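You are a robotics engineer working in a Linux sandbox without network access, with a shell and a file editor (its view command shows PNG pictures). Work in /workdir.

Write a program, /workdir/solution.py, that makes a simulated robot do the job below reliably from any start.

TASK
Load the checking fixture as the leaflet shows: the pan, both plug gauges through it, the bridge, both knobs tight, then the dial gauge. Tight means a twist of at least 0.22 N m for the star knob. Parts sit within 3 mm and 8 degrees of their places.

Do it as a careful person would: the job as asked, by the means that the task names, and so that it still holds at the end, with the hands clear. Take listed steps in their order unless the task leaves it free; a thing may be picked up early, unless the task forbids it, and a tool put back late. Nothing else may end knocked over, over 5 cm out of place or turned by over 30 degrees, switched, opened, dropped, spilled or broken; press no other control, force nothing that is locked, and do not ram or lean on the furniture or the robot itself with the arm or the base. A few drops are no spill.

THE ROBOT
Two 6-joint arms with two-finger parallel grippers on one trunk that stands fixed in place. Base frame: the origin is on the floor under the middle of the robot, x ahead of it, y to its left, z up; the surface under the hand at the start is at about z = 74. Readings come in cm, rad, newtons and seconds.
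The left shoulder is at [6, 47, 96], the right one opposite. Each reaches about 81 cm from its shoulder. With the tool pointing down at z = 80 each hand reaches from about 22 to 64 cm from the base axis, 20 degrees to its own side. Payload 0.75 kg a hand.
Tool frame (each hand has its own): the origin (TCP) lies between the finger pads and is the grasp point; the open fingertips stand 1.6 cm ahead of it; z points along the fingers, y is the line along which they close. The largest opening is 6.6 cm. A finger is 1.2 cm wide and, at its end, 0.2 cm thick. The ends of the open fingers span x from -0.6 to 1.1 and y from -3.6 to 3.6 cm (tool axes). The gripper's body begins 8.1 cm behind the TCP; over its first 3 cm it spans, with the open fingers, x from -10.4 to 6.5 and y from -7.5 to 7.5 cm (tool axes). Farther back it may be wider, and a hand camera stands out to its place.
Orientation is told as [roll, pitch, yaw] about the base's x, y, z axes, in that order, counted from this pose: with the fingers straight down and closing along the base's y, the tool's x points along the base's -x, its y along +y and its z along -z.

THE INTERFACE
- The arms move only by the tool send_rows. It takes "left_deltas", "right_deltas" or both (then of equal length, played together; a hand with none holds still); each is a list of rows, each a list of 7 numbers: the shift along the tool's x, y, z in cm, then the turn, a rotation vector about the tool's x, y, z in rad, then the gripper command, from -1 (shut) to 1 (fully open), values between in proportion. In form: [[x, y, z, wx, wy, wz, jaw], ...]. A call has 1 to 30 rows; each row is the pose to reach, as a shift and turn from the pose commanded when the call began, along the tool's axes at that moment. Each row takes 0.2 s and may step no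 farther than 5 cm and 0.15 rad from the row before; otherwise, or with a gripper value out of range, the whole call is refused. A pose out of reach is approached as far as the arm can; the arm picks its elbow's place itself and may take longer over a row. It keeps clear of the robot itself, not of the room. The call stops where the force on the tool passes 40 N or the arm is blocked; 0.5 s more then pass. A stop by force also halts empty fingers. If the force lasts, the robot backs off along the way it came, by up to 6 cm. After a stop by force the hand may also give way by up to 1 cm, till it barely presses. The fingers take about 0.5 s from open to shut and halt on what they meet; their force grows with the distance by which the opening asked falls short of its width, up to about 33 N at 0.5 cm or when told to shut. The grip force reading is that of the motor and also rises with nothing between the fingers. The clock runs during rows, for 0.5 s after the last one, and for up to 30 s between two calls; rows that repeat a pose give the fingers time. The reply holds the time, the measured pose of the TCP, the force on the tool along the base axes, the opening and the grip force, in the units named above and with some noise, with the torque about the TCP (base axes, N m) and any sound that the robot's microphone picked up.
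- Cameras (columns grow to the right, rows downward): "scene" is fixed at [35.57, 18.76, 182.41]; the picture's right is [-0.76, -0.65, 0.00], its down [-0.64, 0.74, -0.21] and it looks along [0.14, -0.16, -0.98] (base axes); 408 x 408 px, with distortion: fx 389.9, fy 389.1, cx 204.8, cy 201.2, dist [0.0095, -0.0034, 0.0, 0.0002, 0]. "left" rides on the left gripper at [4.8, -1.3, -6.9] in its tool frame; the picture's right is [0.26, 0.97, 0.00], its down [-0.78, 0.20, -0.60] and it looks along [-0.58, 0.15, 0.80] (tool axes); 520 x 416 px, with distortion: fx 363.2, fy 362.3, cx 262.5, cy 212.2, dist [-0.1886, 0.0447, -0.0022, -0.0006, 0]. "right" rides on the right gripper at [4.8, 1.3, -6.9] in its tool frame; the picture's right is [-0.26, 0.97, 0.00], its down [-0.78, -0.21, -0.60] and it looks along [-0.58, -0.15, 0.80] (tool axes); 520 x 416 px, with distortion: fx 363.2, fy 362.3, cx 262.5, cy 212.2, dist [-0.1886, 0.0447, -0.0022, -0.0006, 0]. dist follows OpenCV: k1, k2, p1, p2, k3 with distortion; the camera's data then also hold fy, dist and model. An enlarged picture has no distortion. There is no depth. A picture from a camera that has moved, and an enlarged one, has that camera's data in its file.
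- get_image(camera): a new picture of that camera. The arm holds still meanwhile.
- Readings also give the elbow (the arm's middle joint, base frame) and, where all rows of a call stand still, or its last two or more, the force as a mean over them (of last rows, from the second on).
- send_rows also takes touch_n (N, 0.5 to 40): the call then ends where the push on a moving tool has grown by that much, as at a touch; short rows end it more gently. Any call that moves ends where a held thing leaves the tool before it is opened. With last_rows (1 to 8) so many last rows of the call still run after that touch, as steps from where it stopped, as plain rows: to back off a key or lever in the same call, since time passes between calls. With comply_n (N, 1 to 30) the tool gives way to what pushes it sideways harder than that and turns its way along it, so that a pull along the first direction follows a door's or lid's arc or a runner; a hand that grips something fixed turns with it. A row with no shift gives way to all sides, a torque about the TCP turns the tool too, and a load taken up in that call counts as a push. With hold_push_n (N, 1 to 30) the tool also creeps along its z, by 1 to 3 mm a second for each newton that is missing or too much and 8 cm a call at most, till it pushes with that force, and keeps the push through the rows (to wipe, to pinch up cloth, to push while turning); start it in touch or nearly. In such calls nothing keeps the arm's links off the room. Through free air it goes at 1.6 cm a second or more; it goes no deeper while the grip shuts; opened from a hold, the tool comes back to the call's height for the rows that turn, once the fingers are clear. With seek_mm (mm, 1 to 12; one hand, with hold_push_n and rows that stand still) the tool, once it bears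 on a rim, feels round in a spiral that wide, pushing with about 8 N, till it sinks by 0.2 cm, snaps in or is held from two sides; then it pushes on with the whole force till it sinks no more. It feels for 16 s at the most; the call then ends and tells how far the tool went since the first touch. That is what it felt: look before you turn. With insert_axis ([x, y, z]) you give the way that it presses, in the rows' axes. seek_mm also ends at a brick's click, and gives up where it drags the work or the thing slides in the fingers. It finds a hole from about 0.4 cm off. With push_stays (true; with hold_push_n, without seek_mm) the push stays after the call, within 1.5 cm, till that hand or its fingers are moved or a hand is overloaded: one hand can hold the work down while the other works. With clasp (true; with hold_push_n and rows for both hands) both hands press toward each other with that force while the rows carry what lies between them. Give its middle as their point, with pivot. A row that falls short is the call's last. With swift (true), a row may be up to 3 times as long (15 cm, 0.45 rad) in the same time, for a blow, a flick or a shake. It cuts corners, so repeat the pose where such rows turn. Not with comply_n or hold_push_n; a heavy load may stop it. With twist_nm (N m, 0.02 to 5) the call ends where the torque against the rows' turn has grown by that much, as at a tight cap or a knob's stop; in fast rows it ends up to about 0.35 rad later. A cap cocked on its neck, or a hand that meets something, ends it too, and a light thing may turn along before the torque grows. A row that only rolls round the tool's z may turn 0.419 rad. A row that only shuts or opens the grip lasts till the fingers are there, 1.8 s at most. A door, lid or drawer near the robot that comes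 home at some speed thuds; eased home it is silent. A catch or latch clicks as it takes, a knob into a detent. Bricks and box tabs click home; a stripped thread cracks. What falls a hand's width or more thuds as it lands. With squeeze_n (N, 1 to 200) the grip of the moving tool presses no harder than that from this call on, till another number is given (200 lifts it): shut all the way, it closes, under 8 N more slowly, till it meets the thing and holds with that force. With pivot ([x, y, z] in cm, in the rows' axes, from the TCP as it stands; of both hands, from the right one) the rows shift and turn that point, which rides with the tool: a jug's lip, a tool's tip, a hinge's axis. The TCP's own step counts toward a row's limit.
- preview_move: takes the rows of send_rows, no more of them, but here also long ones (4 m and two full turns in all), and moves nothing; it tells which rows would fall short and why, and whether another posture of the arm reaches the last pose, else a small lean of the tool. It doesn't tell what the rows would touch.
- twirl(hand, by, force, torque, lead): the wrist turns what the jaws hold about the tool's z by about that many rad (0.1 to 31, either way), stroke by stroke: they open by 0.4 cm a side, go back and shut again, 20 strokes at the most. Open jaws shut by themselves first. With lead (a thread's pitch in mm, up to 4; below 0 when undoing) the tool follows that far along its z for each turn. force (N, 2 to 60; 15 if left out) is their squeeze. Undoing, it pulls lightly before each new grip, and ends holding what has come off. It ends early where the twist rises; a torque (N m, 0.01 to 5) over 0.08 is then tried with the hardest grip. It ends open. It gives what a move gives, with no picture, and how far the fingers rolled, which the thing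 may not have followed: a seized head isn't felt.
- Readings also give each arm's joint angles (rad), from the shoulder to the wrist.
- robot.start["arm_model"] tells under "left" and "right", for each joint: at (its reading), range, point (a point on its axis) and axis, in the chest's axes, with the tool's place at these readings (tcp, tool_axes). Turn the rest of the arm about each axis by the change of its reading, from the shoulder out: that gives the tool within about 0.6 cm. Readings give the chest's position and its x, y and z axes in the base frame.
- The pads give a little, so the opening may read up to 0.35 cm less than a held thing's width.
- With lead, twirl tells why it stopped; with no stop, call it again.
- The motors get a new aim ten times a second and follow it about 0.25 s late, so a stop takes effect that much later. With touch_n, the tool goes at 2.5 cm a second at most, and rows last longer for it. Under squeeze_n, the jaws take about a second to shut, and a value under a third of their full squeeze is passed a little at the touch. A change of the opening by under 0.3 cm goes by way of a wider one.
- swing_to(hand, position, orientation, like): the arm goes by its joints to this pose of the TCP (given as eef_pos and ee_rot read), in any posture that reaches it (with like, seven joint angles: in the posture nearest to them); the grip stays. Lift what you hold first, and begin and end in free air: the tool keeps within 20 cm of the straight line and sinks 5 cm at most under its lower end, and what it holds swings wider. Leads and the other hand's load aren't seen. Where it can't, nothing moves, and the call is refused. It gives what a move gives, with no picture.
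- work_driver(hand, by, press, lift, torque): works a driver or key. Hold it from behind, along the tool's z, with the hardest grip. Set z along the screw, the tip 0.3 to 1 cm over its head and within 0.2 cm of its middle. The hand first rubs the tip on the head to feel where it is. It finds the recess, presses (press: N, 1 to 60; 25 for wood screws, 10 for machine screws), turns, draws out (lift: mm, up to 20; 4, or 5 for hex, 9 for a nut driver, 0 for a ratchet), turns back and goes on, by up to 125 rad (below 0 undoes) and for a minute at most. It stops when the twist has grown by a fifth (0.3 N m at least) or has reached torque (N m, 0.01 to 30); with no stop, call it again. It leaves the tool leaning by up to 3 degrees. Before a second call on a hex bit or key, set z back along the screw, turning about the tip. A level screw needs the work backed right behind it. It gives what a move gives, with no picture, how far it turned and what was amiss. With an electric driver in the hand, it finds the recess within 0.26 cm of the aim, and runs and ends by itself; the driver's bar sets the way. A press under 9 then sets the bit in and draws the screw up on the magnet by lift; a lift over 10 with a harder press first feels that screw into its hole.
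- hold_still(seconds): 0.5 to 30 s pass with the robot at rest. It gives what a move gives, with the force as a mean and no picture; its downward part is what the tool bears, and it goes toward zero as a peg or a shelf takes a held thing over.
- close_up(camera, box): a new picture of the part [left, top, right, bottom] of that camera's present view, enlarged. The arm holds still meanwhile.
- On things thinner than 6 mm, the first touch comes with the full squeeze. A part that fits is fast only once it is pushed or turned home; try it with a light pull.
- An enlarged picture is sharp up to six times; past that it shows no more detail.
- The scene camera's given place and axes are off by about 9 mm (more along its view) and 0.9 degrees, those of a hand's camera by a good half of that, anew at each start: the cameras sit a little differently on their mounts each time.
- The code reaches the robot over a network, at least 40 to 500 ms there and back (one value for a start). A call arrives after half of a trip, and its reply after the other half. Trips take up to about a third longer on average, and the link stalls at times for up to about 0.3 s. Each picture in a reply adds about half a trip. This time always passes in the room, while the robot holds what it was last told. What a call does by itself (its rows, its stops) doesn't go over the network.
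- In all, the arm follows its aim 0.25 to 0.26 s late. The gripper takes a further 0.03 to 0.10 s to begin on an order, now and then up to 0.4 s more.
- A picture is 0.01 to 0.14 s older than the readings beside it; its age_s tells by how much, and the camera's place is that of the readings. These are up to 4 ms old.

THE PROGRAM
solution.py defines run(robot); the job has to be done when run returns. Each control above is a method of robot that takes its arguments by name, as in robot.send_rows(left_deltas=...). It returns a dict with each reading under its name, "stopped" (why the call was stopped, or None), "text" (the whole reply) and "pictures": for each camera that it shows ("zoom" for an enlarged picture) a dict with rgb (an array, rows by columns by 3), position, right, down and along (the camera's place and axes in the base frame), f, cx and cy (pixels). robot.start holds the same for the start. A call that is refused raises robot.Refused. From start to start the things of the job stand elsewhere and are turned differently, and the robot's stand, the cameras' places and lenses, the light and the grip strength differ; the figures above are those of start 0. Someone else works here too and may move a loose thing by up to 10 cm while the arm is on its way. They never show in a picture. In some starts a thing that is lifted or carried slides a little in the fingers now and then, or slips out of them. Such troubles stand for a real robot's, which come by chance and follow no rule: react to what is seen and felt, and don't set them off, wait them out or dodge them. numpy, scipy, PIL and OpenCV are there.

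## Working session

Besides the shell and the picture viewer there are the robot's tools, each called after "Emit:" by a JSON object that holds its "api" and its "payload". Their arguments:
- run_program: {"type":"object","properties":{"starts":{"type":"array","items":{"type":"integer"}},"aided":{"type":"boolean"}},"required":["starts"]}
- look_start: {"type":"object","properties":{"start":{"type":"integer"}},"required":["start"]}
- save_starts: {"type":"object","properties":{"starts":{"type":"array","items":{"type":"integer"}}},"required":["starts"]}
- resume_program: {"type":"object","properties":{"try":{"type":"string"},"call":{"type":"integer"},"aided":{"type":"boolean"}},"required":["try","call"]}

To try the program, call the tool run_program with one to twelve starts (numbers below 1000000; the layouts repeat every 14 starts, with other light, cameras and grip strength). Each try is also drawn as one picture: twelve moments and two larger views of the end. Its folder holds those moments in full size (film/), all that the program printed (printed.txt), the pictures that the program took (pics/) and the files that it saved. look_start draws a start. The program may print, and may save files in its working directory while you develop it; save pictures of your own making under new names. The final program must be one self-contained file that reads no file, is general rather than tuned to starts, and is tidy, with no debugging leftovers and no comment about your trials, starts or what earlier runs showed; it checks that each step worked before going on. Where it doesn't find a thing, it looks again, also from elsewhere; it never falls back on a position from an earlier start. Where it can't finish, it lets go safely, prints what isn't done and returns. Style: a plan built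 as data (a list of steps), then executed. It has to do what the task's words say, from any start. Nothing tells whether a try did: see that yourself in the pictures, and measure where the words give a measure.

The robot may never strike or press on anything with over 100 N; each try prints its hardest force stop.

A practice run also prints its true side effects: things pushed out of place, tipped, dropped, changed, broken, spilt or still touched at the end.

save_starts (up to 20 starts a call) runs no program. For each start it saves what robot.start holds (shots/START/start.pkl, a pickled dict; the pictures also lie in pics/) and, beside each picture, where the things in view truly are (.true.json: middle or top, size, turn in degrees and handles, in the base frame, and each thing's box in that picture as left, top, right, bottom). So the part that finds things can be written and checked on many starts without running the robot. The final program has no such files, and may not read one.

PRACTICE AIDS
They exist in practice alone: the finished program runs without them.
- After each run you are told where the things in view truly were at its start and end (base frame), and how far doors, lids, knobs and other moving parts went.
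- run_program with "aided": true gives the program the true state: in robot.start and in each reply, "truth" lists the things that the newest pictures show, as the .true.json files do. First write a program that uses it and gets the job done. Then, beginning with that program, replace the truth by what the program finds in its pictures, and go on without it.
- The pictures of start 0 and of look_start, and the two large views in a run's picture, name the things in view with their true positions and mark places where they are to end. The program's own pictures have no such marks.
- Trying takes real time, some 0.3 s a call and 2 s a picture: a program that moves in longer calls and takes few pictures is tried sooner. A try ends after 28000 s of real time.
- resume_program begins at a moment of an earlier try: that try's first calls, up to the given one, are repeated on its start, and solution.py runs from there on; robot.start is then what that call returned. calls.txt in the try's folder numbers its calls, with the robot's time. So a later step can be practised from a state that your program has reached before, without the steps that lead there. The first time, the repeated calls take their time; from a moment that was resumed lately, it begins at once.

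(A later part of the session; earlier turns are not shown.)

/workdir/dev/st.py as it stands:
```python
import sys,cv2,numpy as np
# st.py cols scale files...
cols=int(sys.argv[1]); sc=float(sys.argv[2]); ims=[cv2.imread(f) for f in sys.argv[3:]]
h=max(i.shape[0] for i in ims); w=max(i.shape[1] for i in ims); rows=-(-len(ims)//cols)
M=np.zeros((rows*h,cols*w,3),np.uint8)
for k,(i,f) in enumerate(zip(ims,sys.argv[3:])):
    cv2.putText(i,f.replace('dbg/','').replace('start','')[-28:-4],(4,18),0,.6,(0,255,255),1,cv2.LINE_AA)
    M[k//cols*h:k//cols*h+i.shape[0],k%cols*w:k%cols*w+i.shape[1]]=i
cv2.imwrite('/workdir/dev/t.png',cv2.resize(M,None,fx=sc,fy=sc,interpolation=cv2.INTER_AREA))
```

```bash
cd /workdir && grep -E "pan" runs/018_start121/log.txt | head -16 | cut -c1-170; echo; sed -n '/STEP lay the/,$p' runs/018_start114/log.txt | grep -v "settle\|trim" | head -26 | cut -c1-170; python3 dev/st.py 1 0.8 $(ls runs/018_start121/dbg/*inspect.jpg | head -2) $(ls runs/018_start121/dbg/*locate.jpg | head -1)
```

```text
[33 9s] find pan pan [42.36 27.57 75.4 ] tilt 0.0
[92 176s] route pan 0.7 l@s0(38,29) lean16 a16 o1.8 c0.3 > l@0(48,1) lean16 a16 o1.8 c0.4
[93 182s] STEP seat the pan
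[93 182s] route pan 0.7 l@s0(38,29) lean16 a16 o1.8 c0.3 > l@0(48,1) lean16 a16 o1.8 c0.4
[100 199s] inspect left pan [43.21 26.11 75.4 ] tilt 0.0 moved [ 0.85 -1.46 -0.  ] low -0.00 score 0.55
[100 199s] route pan 0.6 l@s0(39,28) lean16 a16 o1.8 c0.3 > l@0(48,1) lean16 a16 o1.8 c0.4
[112 216s] gauge S pan [43.28 26.29 79.49] tilt 0.9 score 0.27 change REJECTED
[112 216s] picked pan width 0.15 of 0.2
[112 216s] route pan 0.2 l@0(48,1) lean16 a16 o1.8 c0.2
[120 233s] gauge W pan [52.88  0.93 83.87] tilt 0.9 score 0.55 change [ 0.   -0.51  0.69]mm [-1.12 -0.25 -0.17]deg
[120 233s] route pan 0.1 l@0(48,1) lean16 a16 o1.8 c0.1
[126 238s] gauge W pan [53.01  0.91 80.87] tilt 0.5 score 0.54 change [-0.19 -0.24  0.44]mm [0.31 0.12 0.14]deg
[154 265s] located pan [53.08  0.86 78.53] tilt 0.3 in fixture [-0.05  0.01  3.13] moved [-0.04  0.01 -0.31] score 0.58
[154 265s] sits pan True [ 0.59 -0.07 -0.5 ]
[155 266s] CHECKPOINT seat the pan
[155 266s] STEP put the round plug gauge through the pan

[293 486s] STEP lay the bridge over the studs
[293 486s] route bridge 1.4 l@s0(62,30) lean6 a6 o1.8 c0.0 > l@4(29,-4) lean6 a6 o1.8 c0.0 > r@4(29,-3) lean18 a18 o1.8 c0.0 > r@0(52,-7) lean18 a18 o1.8 c0.1
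[299 498s] inspect left bridge [61.35 29.87 74.6 ] tilt 0.0 moved [ 0.02 -0.07  0.01] low 0.01 score 0.60
[299 498s] route bridge 1.4 l@s0(62,30) lean6 a6 o1.8 c0.0 > l@4(29,-4) lean6 a6 o1.8 c0.0 > r@4(29,-3) lean18 a18 o1.8 c0.0 > r@0(52,-7) lean18 a18 o1.8 c0.1
[311 516s] gauge S bridge [61.23 29.77 78.59] tilt 0.3 score 0.80 change [-0.   -0.17 -0.02]mm [-0.51 -0.28  0.13]deg
[311 516s] picked bridge width 2.59 of 2.6
[311 516s] route bridge 1.4 l@6(29,-4) lean6 a6 o1.8 c0.0 > r@6(29,-3) lean18 a18 o1.8 c0.0 > r@0(52,-7) lean18 a18 o1.8 c0.1
[315 524s] gauge S bridge [28.97 -3.98 79.33] tilt 0.5 score 0.59 change [-0.27  0.08  0.15]mm [ 0.25 -0.04 -0.02]deg
[315 524s] route bridge 1.4 l@6(29,-4) lean6 a6 o1.8 c0.0 > r@6(29,-3) lean18 a18 o1.8 c0.0 > r@0(52,-7) lean18 a18 o1.8 c0.1
[324 536s] press 7 calls; above -0.05 off [ 0.29 -0.02 -0.53] [0.07 0.09 0.06] F [-3.1, 6.7, 4.1]
[327 540s] route bridge 0.2 r@s0(29,-3) lean18 a18 o1.8 c0.0 > r@0(52,-7) lean18 a18 o1.8 c0.1
[335 558s] inspect right bridge [29.05 -3.96 74.6 ] tilt 0.0 moved [0.04 0.03 0.08] low 0.02 score 0.71
[335 558s] route bridge 0.2 r@s0(29,-3) lean18 a18 o1.8 c0.0 > r@0(52,-7) lean18 a18 o1.8 c0.1
[340 565s] fail check_unmoved bridge [29.05 -3.96 74.6 ] tilt 0.0 0.0009202787637052728
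[340 565s] PRINT Trying again: the bridge has moved
[340 565s] route bridge 0.2 r@s0(29,-3) lean18 a18 o1.8 c0.0 > r@0(52,-7) lean18 a18 o1.8 c0.1
[346 574s] inspect right bridge [26.08 -4.95 74.6 ] tilt 0.0 moved [-2.97 -0.99 -0.  ] low 0.02 score 0.39
[346 574s] route bridge inf 
[346 574s] PRINT Trying again: there is no way to take the bridge
[346 574s] route bridge inf 
[352 587s] inspect right bridge [26.06 -4.91 74.6 ] tilt 0.0 moved [-0.02  0.04 -0.  ] low 0.01 score 0.35
[352 587s] route bridge inf 
[352 587s] PRINT Trying again: there is no way to take the bridge
[352 587s] route bridge inf 
[356 598s] inspect right bridge [26.05 -4.91 74.6 ] tilt 0.0 moved [-0.01  0.   -0.  ] low 0.02 score 0.34
[356 598s] route bridge inf 
```

View /workdir/dev/t.png

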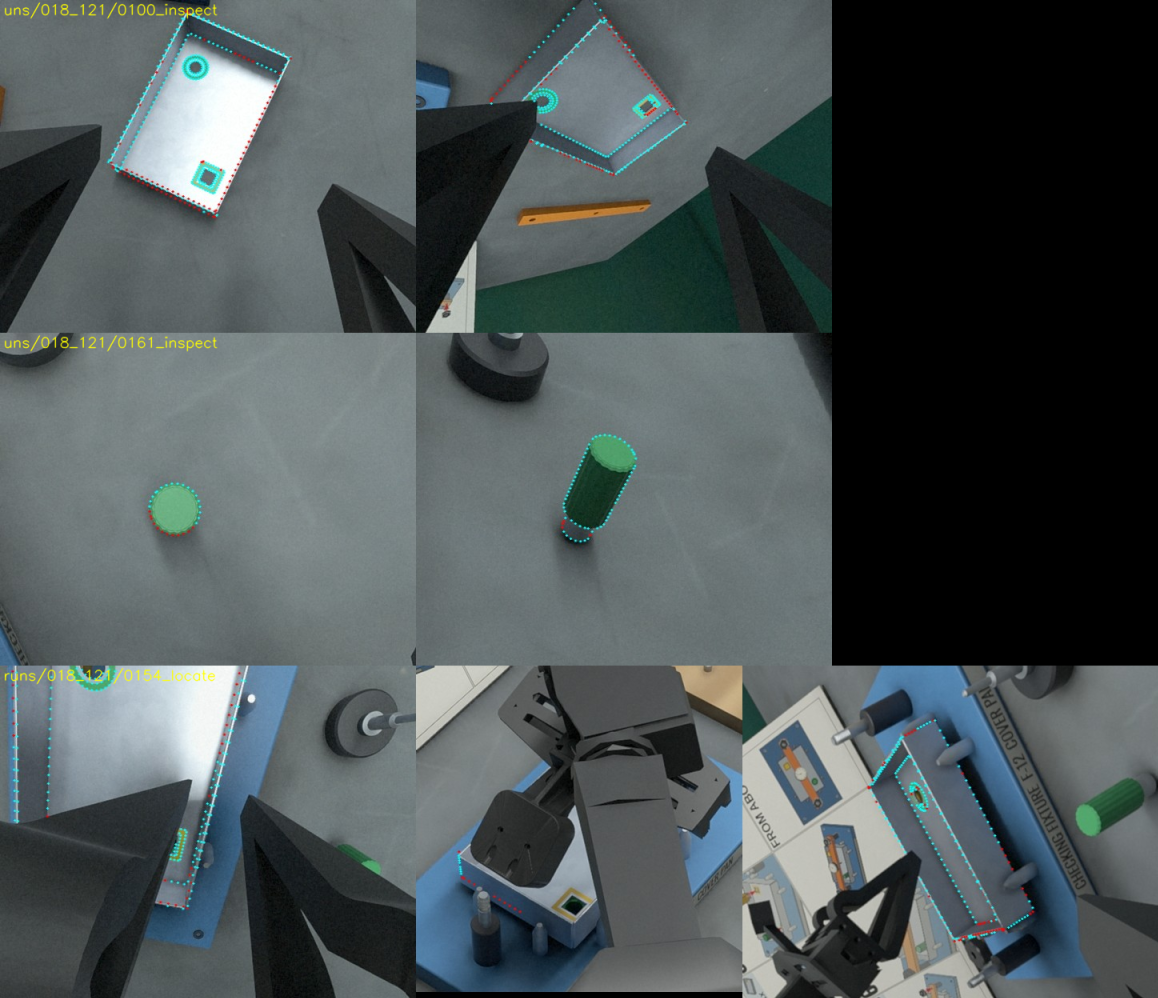

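```bash
cd /workdir && wc -l src/*.py && cat b.sh && ls runs | tail -20 && cat src/a_base.py src/c_things.py
```

```text
   142 src/a_base.py
   177 src/b_solids.py
   137 src/c_things.py
   206 src/d_vision.py
   149 src/e_find.py
   266 src/f_arm.py
   245 src/g_cell.py
   185 src/h_plan.py
   318 src/i_work.py
   269 src/j_job.py
  2094 total
#!/bin/bash
# dev build: b.sh [main]
cd /workdir; cat src/*.py dev/hook.py ${1:-exp/main.py} > solution.py; python3 -m py_compile solution.py && OMP_NUM_THREADS=1 python3 -c "import solution"
016_start106
016_start107
016_start108
016_start29
016_start33
016_start40
017_start102
017_start105
017_start18
017_start40
018_start112
018_start113
018_start114
018_start115
018_start118
018_start120
018_start121
018_start122
018_start123
018_start125
from itertools import product

import numpy as np
import cv2
from scipy.spatial import ConvexHull
from scipy.spatial.transform import Rotation
from scipy import ndimage

# ---------------------------------------------------------------- geometry (cm, rad)
EX, EY, EZ = np.eye(3)
HANDS = ("left", "right")


def unit(v):
    v = np.asarray(v, float)
    return v / (np.linalg.norm(v, axis=-1, keepdims=True) + 1e-12)


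def rot(v):
    return cv2.Rodrigues(np.asarray(v, float).reshape(3, 1))[0]


def rotvec(m):
    v = np.array([m[2, 1] - m[1, 2], m[0, 2] - m[2, 0], m[1, 0] - m[0, 1]]) / 2
    s, c = np.sqrt(v @ v), (m[0, 0] + m[1, 1] + m[2, 2] - 1) / 2
    if c < -0.99:
        return Rotation.from_matrix(m).as_rotvec()
    return v * (np.arctan2(s, c) / s if s > 1e-9 else 1.0)


def pose(r=None, p=(0, 0, 0)):
    t = np.eye(4)
    if r is not None:
        t[:3, :3] = r
    t[:3, 3] = p
    return t


def inv(t):
    return pose(t[:3, :3].T, -t[:3, :3].T @ t[:3, 3])


def twist(t):
    return np.concatenate([t[:3, 3], rotvec(t[:3, :3])])


def apply(t, pts):
    return np.asarray(pts, float) @ t[:3, :3].T + t[:3, 3]


def shifted(t, d):
    return pose(t[:3, :3], t[:3, 3] + d)


def turned(t, w, about):
    r = rot(w)
    return pose(r @ t[:3, :3], about + r @ (t[:3, 3] - about))


def wrap(a, period=2 * np.pi):
    return (a + period / 2) % period - period / 2


def angle(a, b):
    return float(np.arccos(np.clip(unit(a) @ unit(b), -1, 1)))


def frame(z, y):
    """Axes with the given z and a y as near as may be to the given one."""
    z = unit(z)
    y = unit(y - z * (y @ z))
    return np.column_stack([np.cross(y, z), y, z])


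def gap(a, b):
    """Distance and angle between two poses."""
    c = (np.trace(a[:3, :3].T @ b[:3, :3]) - 1) / 2
    return float(np.linalg.norm(a[:3, 3] - b[:3, 3])), float(np.arccos(np.clip(c, -1, 1)))


def between(a, b, s):
    w = rotvec(b[:3, :3] @ a[:3, :3].T)
    return pose(rot(w * s) @ a[:3, :3], a[:3, 3] * (1 - s) + b[:3, 3] * s)


class Chain:
    """Kinematics of one arm: waist, shoulder, elbow and a ball wrist."""
    JOINTS = [0, 1, 3, 4, 5, 6]
    TOOL = np.array([[0.0, 0, 1], [0, 1, 0], [-1, 0, 0]])
    upper, crank, fore, hand, longest = 30.585, 0.196, 30.0, 19.974, 60.15

    def __init__(self, model, chest):
        self.sign = np.sign(model["axis"][0][2])
        self.shoulder = np.array(model["point"][1]) + np.round(chest, 1)
        self.low, self.high = np.array(model["range"], float)[self.JOINTS].T

    def links(self, q):
        """Tool pose, and a point and the axis of each joint."""
        s = self.sign
        r0 = rot(EZ * s * q[0])
        a = q[1] + self.crank
        elbow = self.shoulder + r0 @ np.array([np.sin(a), 0, np.cos(a)]) * self.upper
        r2 = r0 @ rot(EY * (q[1] + q[2] - np.pi / 2))
        wrist = elbow + r2[:, 0] * self.fore
        r3 = r2 @ rot(EX * s * q[3])
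        r4 = r3 @ rot(EY * q[4])
        r5 = r4 @ rot(EX * s * q[5])
        tool = pose(r5 @ self.TOOL, wrist + r4[:, 0] * self.hand)
        points = np.array([self.shoulder, self.shoulder, elbow, wrist, wrist, wrist])
        axes = np.array([EZ * s, r0[:, 1], r0[:, 1], r2[:, 0] * s, r3[:, 1], r4[:, 0] * s])
        return tool, points, axes

    def forward(self, q):
        return self.links(q)[0]

    def stretch(self, t):
        """From the shoulder to the wrist, for one tool pose or many."""
        return t[..., :3, 3] - t[..., :3, 2] * self.hand - self.shoulder

    def inverse(self, t):
        """Joint angles with the elbow up and the wrist bent down; a wrist out of reach is drawn in."""
        w = self.stretch(t)
        d = np.clip(np.linalg.norm(w, axis=-1), 12.0, self.longest)
        heading, line = np.arctan2(w[..., 1], w[..., 0]), np.arccos(np.clip(w[..., 2] / d, -1, 1))
        a = line - np.arccos((self.upper ** 2 + d * d - self.fore ** 2) / (2 * self.upper * d))
        b = line + np.arccos((self.fore ** 2 + d * d - self.upper ** 2) / (2 * self.fore * d))
        x = np.stack([np.sin(b) * np.cos(heading), np.sin(b) * np.sin(heading), np.cos(b)], -1)
        y = np.stack([-np.sin(heading), np.cos(heading), 0 * b], -1)
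        m = np.stack([x, y, np.cross(x, y)], -2) @ t[..., :3, :3] @ self.TOOL.T
        return np.stack([self.sign * heading, a - self.crank, b - a + self.crank,
                         self.sign * np.arctan2(m[..., 1, 0], -m[..., 2, 0]), np.arccos(np.clip(m[..., 0, 0], -1, 1)),
                         self.sign * np.arctan2(m[..., 0, 1], m[..., 0, 2])], -1)


def read_pose(reply, hand):
    r = Rotation.from_euler("xyz", reply[hand + "_ee_rot"]).as_matrix() @ np.diag([-1.0, 1, -1])
    return pose(r, reply[hand + "_eef_pos"])


def camera_pose(picture):
    u, _, vt = np.linalg.svd(np.column_stack([picture["right"], picture["down"], picture["along"]]))
    return pose(u @ vt, picture["position"])


# ---------------------------------------------------------------- the things of the job
TABLE, BENCH_HALF = 74.0, 65.0                      # the fixture is bolted to the middle of the bench
ROUND_AT, SQUARE_AT = (-2.8, 4.5), (2.8, -4.5)      # the bushes, and the holes in the pan
STUD_Y, BUSH_TOP, POST_TOP, STUD_TOP = 10.6, 3.18, 6.0, 8.6
PAN_FLOOR, BRIDGE_TOP = 0.2, 1.2
PAD = np.array([0.3, 0.0, 1.0])                     # middle of the fingertips' pads in the tool frame
SIDES = (-1, 1)


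def square(profile):
    return [(r, r, z) for r, z in profile]


def block(material, x, y, z):
    return [(material, np.array([[a, b, c] for a in x for b in y for c in z], float))]


def fixture_pieces():
    top = 1.98
    pieces = slab("blue", [(8.14, 13.945, 0), (8.14, 13.945, top - 0.06), (8.08, 13.885, top)])
    pieces += lathe("green", [(1.27, top), (1.27, BUSH_TOP)], ROUND_AT) + disc("hole", 0.635, BUSH_TOP, ROUND_AT)
    pieces += slab("yellow", square([(1.29, top), (1.29, BUSH_TOP)]), SQUARE_AT)
    pieces += patch("hole", 0.635, BUSH_TOP, SQUARE_AT)
    for i in SIDES:
        pieces += lathe("black", [(0.98, top), (0.98, POST_TOP)], (0, i * STUD_Y))
        pieces += lathe("steel", [(0.39, POST_TOP), (0.39, STUD_TOP - 0.2), (0.3, STUD_TOP)], (0, i * STUD_Y))
        pieces += lathe("steel", [(0.855, top), (0.855, BUSH_TOP)], (3.0 * i, 5.0 * i))
        for j in SIDES:
            pieces += lathe("any", [(0.43, top), (0.43, top + 0.1)], (6.805 * i, 12.505 * j))
            for at in ((5.57 * i, 4.8 * j), (2.6 * i, 8.07 * j)):
                pieces += lathe("steel", [(0.49, top), (0.49, 3.82), (0.17, 4.8)], at)
    return pieces


def rack_pieces():
    pieces = slab("wood", [(6.49, 9.475, 0), (6.49, 9.475, 1.6)])
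    pieces += lathe("black", [(0.87, 1.6), (0.87, 5.6)], (3.0, -5.5)) + disc("hole", 0.5, 5.6, (3.0, -5.5))
    pieces += disc("hole", 0.66, 1.6, (-3.5, 6.47)) + patch("hole", 0.685, 1.6, (-3.5, 0.0))
    for y in (0.48, 6.48):
        pieces += lathe("steel", [(0.33, 1.6), (0.33, 2.2)], (3.0, y))
    for i in SIDES:
        for j in SIDES:
            pieces += lathe("any", [(0.43, 1.6), (0.43, 1.7)], (5.6 * i, 8.59 * j))
    return pieces


def pan_pieces():
    pieces = slab("steel", [(4.85, 7.35, 0), (4.85, 7.35, PAN_FLOOR)])
    for i in SIDES:
        for x, y in (((4.85 * i, 5.0 * i), (-7.5, 7.5)), ((-5.0, 5.0), (7.35 * i, 7.5 * i))):
            pieces += block("any", x, y, (0, 2.797)) + block("rim", x, y, (2.797, 2.8))
    for layer, (material, r) in enumerate((("green", 1.185), ("steel", 0.865), ("any", 0.635)), 1):
        pieces += disc(material, r, PAN_FLOOR, ROUND_AT, layer)
    for layer, (material, r) in enumerate((("yellow", 1.145), ("steel", 0.835), ("any", 0.645)), 1):
        pieces += patch(material, r, PAN_FLOOR, SQUARE_AT, layer)
    return pieces


def bridge_pieces():
    pieces = slab("orange", [(1.295, 12.2, 0.015), (1.295, 12.2, BRIDGE_TOP - 0.015)])
    for y, r in ((-STUD_Y, 0.44), (0, 0.41), (STUD_Y, 0.44)):
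        pieces += disc("hole", r, BRIDGE_TOP - 0.015, (0, y)) + disc("hole", r, 0.012, (0, y))
    return pieces


def knob_pieces():
    def grip(r):
        return [(r - 0.18, 0.8), (r, 0.96), (r, 1.86), (r - 0.1, 1.98)]
    pieces = lathe("brass", [(0.853, 0), (0.853, 0.8)]) + lathe("black", grip(1.537))
    pieces += disc("hole", 0.44, 1.98) + disc("hole", 0.44, -0.003)
    for a in np.arange(6) * np.pi / 3:
        pieces += lathe("black", grip(0.705), (0.995 * np.cos(a), 0.995 * np.sin(a)))
    return pieces


def dial_pieces():
    stem = [(0.1, 0), (0.2, 0.18), (0.2, 1.8), (0.29, 1.8), (0.4, 1.9), (0.4, 3.78), (0.7, 3.78), (0.7, 4.38)]
    case = [(1.955, 4.38), (2.1, 4.525), (2.1, 5.865), (1.965, 6.0)]
    return lathe("steel", stem) + lathe("black", case) + disc("white", 1.914, 6.0)


def finger_pieces(side):
    """A finger as stacked sections (z, x from, x to, y from, y to), y counted from its tip's inner edge."""
    sections = [(1.583, -0.185, 0.818, 0.0, 0.175), (-3.0, -1.87, 1.72, 0.482, 2.23), (-3.7, -2.15, 1.85, 0.53, 2.5),
                (-4.6, -2.5, 2.62, 0.68, 2.65), (-5.2, -2.7, 2.73, 0.72, 2.72), (-7.3, -2.0, 2.3, 0.75, 2.75)]
    rings = [[[x, side * y, z] for x in (x0, x1) for y in (y0, y1)] for z, x0, x1, y0, y1 in sections]
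    return [("finger", np.array(a + b)) for a, b in zip(rings, rings[1:])]


PIN = [(0.48, 0), (0.6, 0.12), (0.6, 1.2)]
FINGERS = {side: Shape(finger_pieces(side), 0.2) for side in SIDES}
PALM = Shape(block("any", (-2.1, 2.1), (-7.5, 7.5), (-10.2, -8.0)) + block("any", (-4.0, 3.6), (-3.6, 3.6), (-22, -8.5))
             + block("any", (-11.3, -4.0), (-2.6, 2.6), (-14.0, -9.3)) + block("any", (2.1, 5.2), (-1.8, 1.8), (-8.9, -7.9)), 1.0)
LENS = Shape(block("any", (-1.5, 1.5), (-0.8, 0.8), (-2.1, -0.5)), 0.4)     # in the camera's frame
FOREARM = Shape(block("any", (-3.5, 3.5), (-4.5, 4.5), (-32, 2)), 1.5)
BENCH = Shape(block("any", (-30, 120), (-110, 110), (TABLE - 30, TABLE)), 60.0)
STAND = Shape(block("any", (-20, 19.5), (-66, 66), (TABLE, TABLE + 10)), 3.0)


def spins(count, span=2 * np.pi):
    return np.array([pose(rot(EZ * a)) for a in np.arange(count) * span / count])


def tilted(degrees):
    return pose(rot(EY * np.radians(degrees)))


def attitudes(tilts, count, span=2 * np.pi):
    """A part's axis at these tilts, pointing in count ways (fewer where it is steep)."""
    return [s @ tilted(tilt) for tilt in tilts for s in spins(max(1, round(count * np.sin(np.radians(tilt)))), span)]


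class Kind:
    """A sort of thing: its shape, and what it takes to find it.

    cues are (paint, the point of the thing that it marks, its size); tries are the attitudes to search;
    grain is how many pixels to the cm that search needs, and leeway how far from its cue the thing may be."""

    def __init__(self, name, shape, cues, tries, grain, leeway, flat=False):
        self.name, self.shape, self.cues, self.tries = name, shape, cues, tries
        self.grain, self.leeway, self.flat = grain, leeway, flat


FIXTURE = Kind("fixture", Shape(fixture_pieces(), 0.3), [("blue", (0, 0, 2), 7.0)], spins(60), 1.5, 4.0, True)
RACK = Kind("rack", Shape(rack_pieces(), 0.3), [("wood", (0, 0, 1.6), 5.0)], spins(48), 1.8, 4.0, True)
LEAFLET = Kind("leaflet", Shape([("white", np.array([[x, 21.1 * i, z] for x, z in ((0, 0), (15.3, 26.6), (20.5, 0)) for i in SIDES]))], 0.6),
               [("print", (7.6, 0, 13.3), 12.0)], pose(rot(-EZ * 0.5)) @ spins(12, 1.09), 1.0, 16.0, True)
PAN = Kind("pan", Shape(pan_pieces(), 0.25), [("odd", (0, 0, 1.4), 6.0), ("green", (*ROUND_AT, 0.2), 1.0), ("yellow", (*SQUARE_AT, 0.2), 1.0)], spins(48), 2.0, 3.5, True)
BRIDGE = Kind("bridge", Shape(bridge_pieces(), 0.2), [("orange", (0, 0, 0.6), 7.0)], spins(45, np.pi), 2.5, 4.0, True)
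ROUND_PLUG = Kind("round plug gauge", Shape(lathe("steel", PIN) + lathe("green", [(0.83, 1.2), (0.892, 1.27), (0.892, 4.3), (0.8, 4.4)]), 0.2),
                  [("green", (0, 0, 2.8), 0.8)], attitudes((0, 45, 90, 135, 180), 16), 7.0, 0.9)
SQUARE_PLUG = Kind("square plug gauge", Shape(slab("steel", square(PIN)) + slab("yellow", square([(0.824, 1.2), (0.824, 4.33), (0.76, 4.4)])), 0.2),
                   [("yellow", (0, 0, 2.8), 0.8)], attitudes((45, 90, 135), 16) + [s @ tilted(t) for t in (0, 180) for s in spins(5, np.pi / 2)], 7.0, 0.9)
KNOB = Kind("star knob", Shape(knob_pieces(), 0.2), [("odd", (0, 0, 1.4), 1.0)], attitudes((45, 90, 135), 12) + [s @ tilted(t) for t in (0, 180) for s in spins(3, np.pi / 3)], 7.0, 1.5)
DIAL = Kind("dial gauge", Shape(dial_pieces(), 0.2), [("odd", (0, 0, 5.0), 1.0)], attitudes((0, 22, 45, 67, 90, 180), 20), 5.5, 2.4)
```

```bash
cd /workdir && cat src/e_find.py src/g_cell.py
```

```text
# ---------------------------------------------------------------- finding things
SEEN, SURE = 0.3, 0.52      # agreement that counts as a sighting, and as one past doubt
LIKELY = (SEEN + SURE) / 2
LEANS = [np.eye(4)] + [pose(rot(turn * side)) for turn in (0.25 * EX, 0.45 * EY) for side in SIDES]    # of a propped flat part


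class Thing(Body):
    def __init__(self, kind, local=None):
        super().__init__(kind.shape, local)
        self.kind = kind


def overlaps(body, others, depth):
    """Whether a body reaches deeper than that into others, or through a thin wall of theirs."""
    spokes = apply(body.pose, body.shape.points[::3]) - body.middle
    through = cast(others, body.middle, unit(spokes))[0] < np.linalg.norm(spokes, axis=1) - 3 * depth
    return through.mean() > 0.05 or room_between([body], others, 0.0) < -depth


def sink(body, eye, supports):
    """Moves a body along the line of sight to where it lies on the table or on one of the supports."""
    way = unit(body.middle - eye)
    body.local = shifted(body.local, way * (TABLE - body.lowest) / way[2])
    for _ in range(45):
        if not overlaps(body, supports, 0.1):
            break
        body.local = shifted(body.local, way * 0.2 / way[2])


def refine(thing, views, scene, levels=(1, 2.2, 7), level_ground=False, doubt=1.0):
    """Fits a thing to views from coarse to fine and tells how well it then agrees with them.

    One view alone leaves its distance as it is. Less doubt holds it nearer to where it was thought to be."""
    cameras = {v.camera: v.camera.local for v in views if len(views) > 1}
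    for level in levels:
        middle = thing.middle
        if level_ground:
            handle, slack = Body(None, pose(p=middle)), (3, 3, 1e-3, 1e-4, 1e-4, 0.2)
        else:
            handle = Body(None, pose(frame(middle - views[0].eye, EX + 0.3 * EY), middle))
            slack = (1, 1, 1 if len(views) > 1 else 0.05, 0.3, 0.3, 0.3)
        thing.attach(handle)
        slack = np.multiply(slack, doubt)
        free = {handle: slack} | dict.fromkeys(cameras, (0.03, 0.03, 0.03, 0.001, 0.001, 0.001))
        fit([(v.at_grain(thing.kind.grain * level, middle), thing) for v in views], scene,
            free if level == levels[-1] else {handle: slack}, (5, 3))
        thing.attach(None)
    score = agreement(views, thing, scene)
    for camera, local in cameras.items():
        camera.local = local
    return score


def search(kind, views, scene, uv, anchor, propped=False):
    """The score and the likeliest pose of a thing whose anchor point shows near a pixel of the first view.

    A flat thing is taken to lie on the table, unless it is to be propped on others."""
    view, thing, on_table = views[0], Thing(kind), kind.flat and not propped
    coarse, ray = view.at_grain(kind.grain, view.on_level(uv, TABLE)), view.rays([uv])
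    supports = [b for b in scene if b.kind.flat and b.kind is not LEAFLET and not on_table]
    ground = max(TABLE, view.eye[2] + ray[0, 2] * cast(supports, view.eye, ray)[0][0]) + propped
    tried = []
    for attitude in [turn @ lean for turn in kind.tries for lean in LEANS] if propped else kind.tries:
        thing.local = attitude
        arm = apply(attitude, anchor)
        spot = view.on_level(uv, ground + arm[2] - thing.lowest)
        thing.local = shifted(attitude, spot - arm)
        shift, score = slide(coarse, [thing], [], int(np.ceil(kind.leeway * coarse.scale(spot))), 120)
        tried.append((score, shifted(attitude, coarse.on_level(coarse.project(spot) + shift, spot[2]) - arm)))
    fitted = []
    for _, thing.local in sorted(tried, key=lambda t: -t[0])[:12]:
        sink(thing, view.eye, supports)
        score = refine(thing, views, scene, level_ground=on_table)
        if len(views) == 1:
            sink(thing, view.eye, supports)
            score = agreement(views, thing, scene)
        fitted.append((score, thing.local))
        if len(fitted) >= 4 and not 0.15 < max(score for score, _ in fitted) < SURE:
            break
    return max(fitted, key=lambda t: t[0])


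def is_new(thing, view, scene):
    """Whether a sighting is of a thing of its own, and not of a known one or of a piece of one that looks like it."""
    rays = unit(apply(thing.pose, 0.8 * thing.shape.points + 0.2 * thing.shape.centre) - view.eye)
    own, behind = cast([thing], view.eye, rays)[1], cast(scene, view.eye, rays)[1]
    alike = (own == behind) & (own != MAT["steel"]) & (own != MAT["table"])
    return alike.mean() < 0.35 and room_between([thing], [b for b in scene if b.kind is not LEAFLET], 0.0) > -0.6


def register(view, place, leeway):
    """Fits a view's camera, and within a leeway the fixture's place: their agreement, the fixture and the camera's pose."""
    fixture, camera, given = Thing(FIXTURE, place), view.camera, view.camera.local
    coarse = view.at_grain(FIXTURE.grain, fixture.middle)
    (u, v), _ = slide(coarse, [fixture], [], 8)
    camera.local = given @ pose(rot(np.array([v, -u, 0]) / coarse.f))
    free = {camera: (1, 1, 2, 0.016, 0.016, 0.016), fixture: (leeway, leeway, 1e-3, 1e-4, 1e-4, leeway / 15)}
    for level in (1, 2, 4, 20):
        fit([(view.at_grain(FIXTURE.grain * level, fixture.middle), fixture)], [], free, (5, 3, 3))
    found = agreement([view], fixture, []), fixture, camera.pose
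    camera.local = given
    return found


def cue_map(view, cue):
    """How much each pixel looks like a cue: a paint, print on paper, or anything odd on a plain ground."""
    if cue in PAINT:
        return view.like[MAT[cue]]
    edges = np.hypot(cv2.Sobel(view.light, -1, 1, 0), cv2.Sobel(view.light, -1, 0, 1)) / 4
    edges = np.clip(edges - 2 * np.median(edges), 0, 0.3) / 0.3
    width = int(5 * view.scale(view.on_level(view.size / 2, TABLE))) | 1
    ground = cv2.morphologyEx(cv2.GaussianBlur(view.light, (0, 0), 2), cv2.MORPH_CLOSE, np.ones((width, width)))
    if cue == "print":
        return edges * step_up(ground, np.median(view.light) + 0.2, 0.1) * (np.abs(view.chroma).max(2) < 0.25)
    return (edges + np.clip(ground - view.light - 0.15, 0, 0.6) / 0.6) / 2


def unexplained(view, scene, cue):
    """Where a view may show a loose thing: over the table, and not where known bodies account for the cue."""
    small, scene = view.at_grain(3.0, view.on_level(view.size / 2, TABLE)), scene + view.arms
    uv = small.pixels()
    rays = small.rays(uv)
    _, material, which = (x.reshape(uv.shape[:2]) for x in cast(scene, small.eye, rays.reshape(-1, 3)))
    ground = np.array([getattr(b, "kind", None) in (FIXTURE, RACK, PAN, BRIDGE) for b in scene] + [True])
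    blocked = ~ground[which] | ndimage.maximum_filter(which >= len(scene) - len(view.arms), 9)
    if cue in PAINT:
        blocked |= material == MAT[cue]
    else:
        key = material + 20 * which
        blocked |= (DARKNESS[material] > 0) | (ndimage.maximum_filter(key, 2) != ndimage.minimum_filter(key, 2))
    blocked = ndimage.maximum_filter(blocked, 3)
    x, y, _ = np.moveaxis(small.on_level(uv, TABLE), -1, 0)
    middle = next((b.pose[1, 3] for b in scene if getattr(b, "kind", None) is FIXTURE), 0.0)
    blocked |= (rays[..., 2] > -0.2) | (x < 23) | (x > (140 if cue == "print" else 85)) | (np.abs(y - middle) > BENCH_HALF - 4)
    return cv2.resize(np.float32(~blocked), tuple(int(n) for n in view.size))


def clues(view, scene, cue, size, most):
    """The pixels where a cue is strongest, best first."""
    radius = size * view.scale(view.on_level(view.size / 2, TABLE))
    by = max(1, int(radius / 3))
    strength = np.float32(cue_map(view, cue) * unexplained(view, scene, cue))
    strength = cv2.GaussianBlur(cv2.blur(strength, (by, by))[by // 2::by, by // 2::by], (0, 0), radius / by,
                                borderType=cv2.BORDER_CONSTANT)
    v, u = np.nonzero((strength == ndimage.maximum_filter(strength, 7)) & (strength > 0.03))
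    order = np.argsort(-strength[v, u])[:most]
    return np.column_stack([u, v])[order] * by + by // 2


# ---------------------------------------------------------------- the cell: looking, finding, travelling
LOOSE = (BRIDGE, PAN, ROUND_PLUG, SQUARE_PLUG, KNOB, KNOB, DIAL)


def tint_of(picture):
    chroma = View(picture["rgb"], 1.0, (0, 0), None).chroma.reshape(-1, 2)
    return np.median(chroma[np.abs(chroma).max(1) < max(0.25, np.quantile(np.abs(chroma).max(1), 0.2))], 0)


class Cell:
    """What is known of the bench, with the means to learn more and to move the arms over it."""

    def __init__(self, robot):
        self.robot = robot
        self.lenses = {name: {k: v for k, v in p.items() if k != "rgb"} | {"size": np.array(p["rgb"].shape[1::-1]), "tint": tint_of(p)}
                       for name, p in robot.start["pictures"].items()}
        self.overhead = Body(None, camera_pose(self.lenses["scene"]))
        self.arms = [Arm(robot, name) for name in HANDS]
        self.things, self.fixture = [], None
        self.false_leads, self.failed_grips = [], []

    def other(self, arm):
        return self.arms[arm is self.arms[0]]

    def besides(self, *things):
        return [t for t in self.things if t not in things]

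    def obstacles(self, *exempt):
        return self.besides(*exempt) + [Body(BENCH), Body(STAND, self.arms[0].base)]

    # pictures
    def look(self, arm, point=None, span=None):
        """A view from an arm's camera (None: from overhead), enlarged to span cm about a point if one is given."""
        name, camera = (arm.name, arm.camera) if arm else ("scene", Body(parent=self.overhead))
        lens = self.lenses[name]
        corner, size = np.zeros(2), lens["size"]
        if point is not None:
            p = apply(inv(camera.pose), point)
            depth = max(p[2], 1.0)
            spread = min(p[:2] @ p[:2] / depth ** 2, 1.5)
            uv = p[:2] / depth * (1 + lens["dist"][0] * spread + lens["dist"][1] * spread ** 2) * lens["f"] + [lens["cx"], lens["cy"]]
            size = np.round(size * np.clip(span * lens["f"] / depth / size[1], 1 / 6, 1))
            corner = np.clip(np.round(uv - size / 2), 0, lens["size"] - size)
        picture = self.robot.close_up(camera=name, box=[int(n) for n in (*corner, *(corner + size))])["pictures"]["zoom"]
        arms = [b for a in self.arms for b in (a.bodies()[:2] if a is arm else a.bodies())]
        return View(picture["rgb"], picture["f"], (picture["cx"] - 0.5, picture["cy"] - 0.5), camera, lens["tint"], arms)

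    def viewpoints(self, arm, target, distances, slopes):
        """Postures that show the arm's camera a target above the fingers: joint angles, eyes and costs, roll last."""
        far, slope, turn, roll = np.meshgrid(distances, np.radians(slopes), np.arange(18) * np.pi / 9, np.arange(12) * np.pi / 6, indexing="ij")
        angles = np.stack([turn, np.pi / 2 + slope, roll], -1).reshape(-1, 3)
        cameras = np.tile(np.eye(4), (len(angles), 1, 1))
        cameras[:, :3, :3] = Rotation.from_euler("ZYZ", angles).as_matrix()
        cameras[:, :3, 3] = target - cameras[:, :3, 2] * far.reshape(-1, 1)
        tools = cameras @ pose(rot(-0.25 * EX)) @ inv(arm.mount)
        return arm.joints(tools).reshape(-1, 12, 6), cameras[::12, :3, 3], arm.strain(tools).reshape(-1, 12)

    def go_and_see(self, arm, body, distances, slopes, unlike=(), toward=None, room=2.5):
        """Takes an arm's camera to where it sees a body well, from another side than the eyes in unlike do."""
        target = body.middle
        postures, eyes, cost = self.viewpoints(arm, target, distances, slopes)
        cost += 0.12 * np.abs(postures - arm.q).max(-1) + 0.12 * np.abs(postures - (arm.q if toward is None else toward)).max(-1)
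        postures, cost = postures[np.arange(len(cost)), cost.argmin(1)], cost.min(1)
        for eye in unlike:
            cost += 2.0 * (unit(eyes - target) @ unit(eye - target)) ** 4
        points = apply(body.pose, body.shape.points[::1 + len(body.shape.points) // 60])
        screens = self.besides(body) + self.other(arm).bodies()
        best, least = None, np.inf
        for i in np.argsort(cost):
            if cost[i] >= least:
                break
            if self.room(arm, postures[i], self.obstacles()) < 2.5 or self.room(arm, postures[i], self.reach_of(self.other(arm)), room) < room:
                continue
            hidden = cast(screens, eyes[i], unit(points - eyes[i]))[0] < np.linalg.norm(points - eyes[i], axis=1) - 0.3
            if cost[i] + 2.5 * hidden.mean() < least:
                best, least = postures[i], cost[i] + 2.5 * hidden.mean()
        if best is not None and np.abs(best - arm.q).max() > 0.06:
            self.travel(arm, best, give_way=self.other(arm).held is body)
            arm.rest()
        return best is not None

    # travelling
    def reach_of(self, arm):
        return arm.bodies() + ([arm.held] if arm.held else [])

    def room(self, arm, q, obstacles, most=3.0):
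        """How near an arm in a posture, and what it holds, come to obstacles."""
        movers = arm.bodies(q)
        if arm.held:
            movers.append(Body(arm.held.shape, arm.tool_at(q) @ inv(arm.tool.pose) @ arm.held.pose))
        return room_between(movers, [b for b in obstacles if b is not arm.held], most)

    def way(self, arm, goal, obstacles):
        """A path of joint angles to a goal that clears the obstacles and rises no higher than need be."""
        count = int(np.abs((goal - arm.q) * [60, 60, 40, 20, 20, 12]).sum() / 4) + 2
        line = np.linspace(arm.q, goal, count)
        heights = np.array([arm.tool_at(q)[2, 3] for q in line]) - TABLE
        order = np.argsort(np.arange(count) * 0.618 % 1)
        for margin in (2.2, 1.2, 0.3):
            for floor in (0, 6, 9, 12, 15, 19, 24, 30, 38):
                path = [arm.raised(q, max(0.0, floor - h)) for q, h in zip(line, heights)]
                if all(self.room(arm, path[i], obstacles, margin) >= margin for i in order):
                    return [*path, goal]
        raise Trouble(f"the {arm.name} arm finds no free way")

    def travel(self, arm, goal, give_way=False):
        """Takes an arm to a posture; the other arm makes way unless this one is to."""
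        other = self.other(arm)
        if not arm.aim_known:
            if self.room(arm, arm.q, self.obstacles(), 6.0) < 6.0:
                arm.glide([arm.raised(arm.q, 6.0)])
            arm.renew_aim()
        path = self.way(arm, goal, self.obstacles() + (self.reach_of(other) if give_way else []))
        if not give_way and any(self.room(arm, q, self.reach_of(other), 3.5) < 3.5 for q in path):
            self.park(other)
        arm.glide(path, 0.7 if arm.held else 1.0)

    def park(self, arm):
        """Takes an arm out to its own side, off the bench's working area."""
        side = np.sign(arm.shoulder[1])
        q = arm.chain.inverse(pose(rot(EZ * side * 1.1) @ np.diag([-1.0, 1, -1]), (16.5, 67 * side, TABLE + 28)))
        if np.abs(q - arm.q).max() > 0.1:
            self.travel(arm, q, give_way=True)

    # finding
    def sightings(self, kind, overview, arm, propped=False):
        """Follows up the clues to a kind of thing in an overview: for each a closer view, a score and a pose."""
        for cue, anchor, size in kind.cues:
            span = 2 * (kind.shape.radius + np.linalg.norm(kind.shape.centre - anchor) + kind.leeway)
            for uv in clues(overview, self.things, cue, size, 8 if cue == "odd" and size < 3 else 3):
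                spot = overview.on_level(uv, TABLE + anchor[2])
                view = self.look(arm, spot, span)
                yield view, *search(kind, [view], self.things, view.project(spot), anchor, propped)

    def find(self, kind, overview, arm=None):
        """Takes note of the best sighting of a kind of thing that an overview leads to. Tells whether there is one."""
        best, found = SEEN, []
        for propped in (False, True) if kind in (PAN, BRIDGE) else (False,):
            for view, score, place in self.sightings(kind, overview, arm, propped) if best < LIKELY else ():
                thing = Thing(kind, place)
                score -= 0.1 * sum(k is kind and np.linalg.norm(spot - thing.middle) < 3 for k, spot in self.false_leads)
                if score > best and is_new(thing, view, self.things):
                    best, found = score, [thing]
                if best > SURE:
                    break
        self.things += found
        return bool(found)

    def missing(self):
        kinds = list(LOOSE)
        for thing in self.things:
            if thing.kind in kinds:
                kinds.remove(thing.kind)
        return kinds

    def overviews(self):
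        """Views of the bench, each a greater effort than the one before, with the arm that took it (None: overhead)."""
        yield self.look(None), None
        for arm in self.arms:
            self.park(arm)
        yield self.look(None), None
        middle = self.fixture.pose[1, 3] if self.fixture else 0.0
        spots = [np.array([x, middle + y, TABLE]) for y in (0, -24, 24, -48, 48) for x in (38, 60)]
        for spot in spots:
            yield self.look(None, spot, 36.0), None
        for spot in spots:
            arm = min(self.arms, key=lambda a: np.linalg.norm(a.shoulder - spot))
            if self.go_and_see(arm, Body(KNOB.shape, pose(p=spot)), (28, 34), (45, 60, 75)):
                yield self.look(arm), arm

    def survey(self, needed=LOOSE):
        """Looks for the parts that aren't accounted for, until the needed kinds are."""
        for overview, arm in self.overviews():
            for kind in self.missing():
                self.find(kind, overview, arm)
            if not any(kind in needed for kind in self.missing()):
                return
        raise Trouble("can't find the " + " and the ".join(kind.name for kind in self.missing()))

    def find_fixture(self):
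        """Finds the fixture and what stands by it. All places are counted from the fixture as it is found here."""
        for arm in sorted(self.arms, key=lambda a: -abs(a.tool.pose[1, 3])):
            self.park(arm)
        for overview, arm in self.overviews():
            fits = [register(view, place @ turn, 3.0) for view, _, place in self.sightings(FIXTURE, overview, arm) for turn in spins(2)]
            score, fixture, _ = max(fits, key=lambda t: t[0], default=(0.0, None, None))
            if score > SEEN:
                break
        else:
            raise Trouble("can't find the fixture")
        self.things, self.fixture = [fixture], fixture
        self.overhead.local = register(self.look(None, fixture.middle, 38.0), fixture.pose, 1e-3)[2]
        overview = self.look(None)
        for kind in (LEAFLET, RACK) + LOOSE:
            self.find(kind, overview)

    # calibrating
    def sight(self, arm, rough):
        """Learns an arm's errors from a look at the fixture and at its own fingers. Tells whether the look was good."""
        view, fixture = self.look(arm), self.fixture
        handle = Body(None, arm.camera.pose)
        arm.tool.attach(handle)
        start, tried, coarse = handle.local, [], view.shrunk(6)
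        for roll in (-0.07, 0.0, 0.07) if rough else ():
            handle.local = start @ pose(rot(EZ * roll))
            (u, v), score = slide(coarse, [fixture], self.things, 20)
            tried.append((score, handle.local @ pose(rot(np.array([v, -u, 0]) / coarse.f * 0.9))))
        handle.local = max(tried, key=lambda t: t[0], default=(0, start))[1]
        for by, reaches in ((6, (5, 3)), (3, (6, 4)), (1, (6, 4, 3)))[0 if rough else 1:]:
            told = fit([(view.shrunk(by), fixture)], self.things, {handle: (3, 3, 3, 0.1, 0.1, 0.1)}, reaches)
        good = agreement([view], fixture, self.things) > SEEN
        if good:
            arm.sightings.append((arm.reading, handle.local, weigh(told, [0.02] * 3 + [0.001] * 3)))
        if good and not rough:
            fingers = [b for b in view.arms if b.parent is arm.tool]
            for by in (3, 1):
                told = fit([(view.shrunk(by), f) for f in fingers], self.things, {arm.camera: (0.5, 0.5, 0.5, 0.01, 0.01, 0.01)}, (6, 4))
            if min(agreement([view], f, self.things) for f in fingers) > SEEN:
                arm.sightings.append((None, arm.camera.local, weigh(told, [0.03] * 3 + [0.003] * 3)))
        arm.calibrate()
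        return good

    def calibrate(self, hand):
        """Shows a hand's camera the fixture from postures as unlike as may be."""
        arm = self.arms[HANDS.index(hand)]
        postures, _, cost = self.viewpoints(arm, self.fixture.middle, (24, 30), (40, 55, 72))
        postures, taken, good = postures[cost < 0.6], [], 0
        scale = np.array([2, 1, 1, 1, 1.5, 0.6])
        while good < 7:
            if len(taken) >= 14 or not len(postures):
                raise Trouble(f"the {arm.name} hand's camera doesn't make out the fixture")
            if taken:
                merit = np.min([np.linalg.norm((postures - q) * scale, axis=1) for q in taken], 0)
                merit -= 0.15 * np.abs(postures - arm.q).max(1)
            else:
                merit = -np.abs(postures[:, [3, 5]]).sum(1)
            q = postures[merit.argmax()]
            postures = np.delete(postures, merit.argmax(), 0)
            if self.room(arm, q, self.obstacles(), 7.0) >= (7.0 if good < 2 else 4.0):
                self.travel(arm, q)
                arm.rest()
                taken.append(q)
                good += self.sight(arm, rough=good < 3)
```

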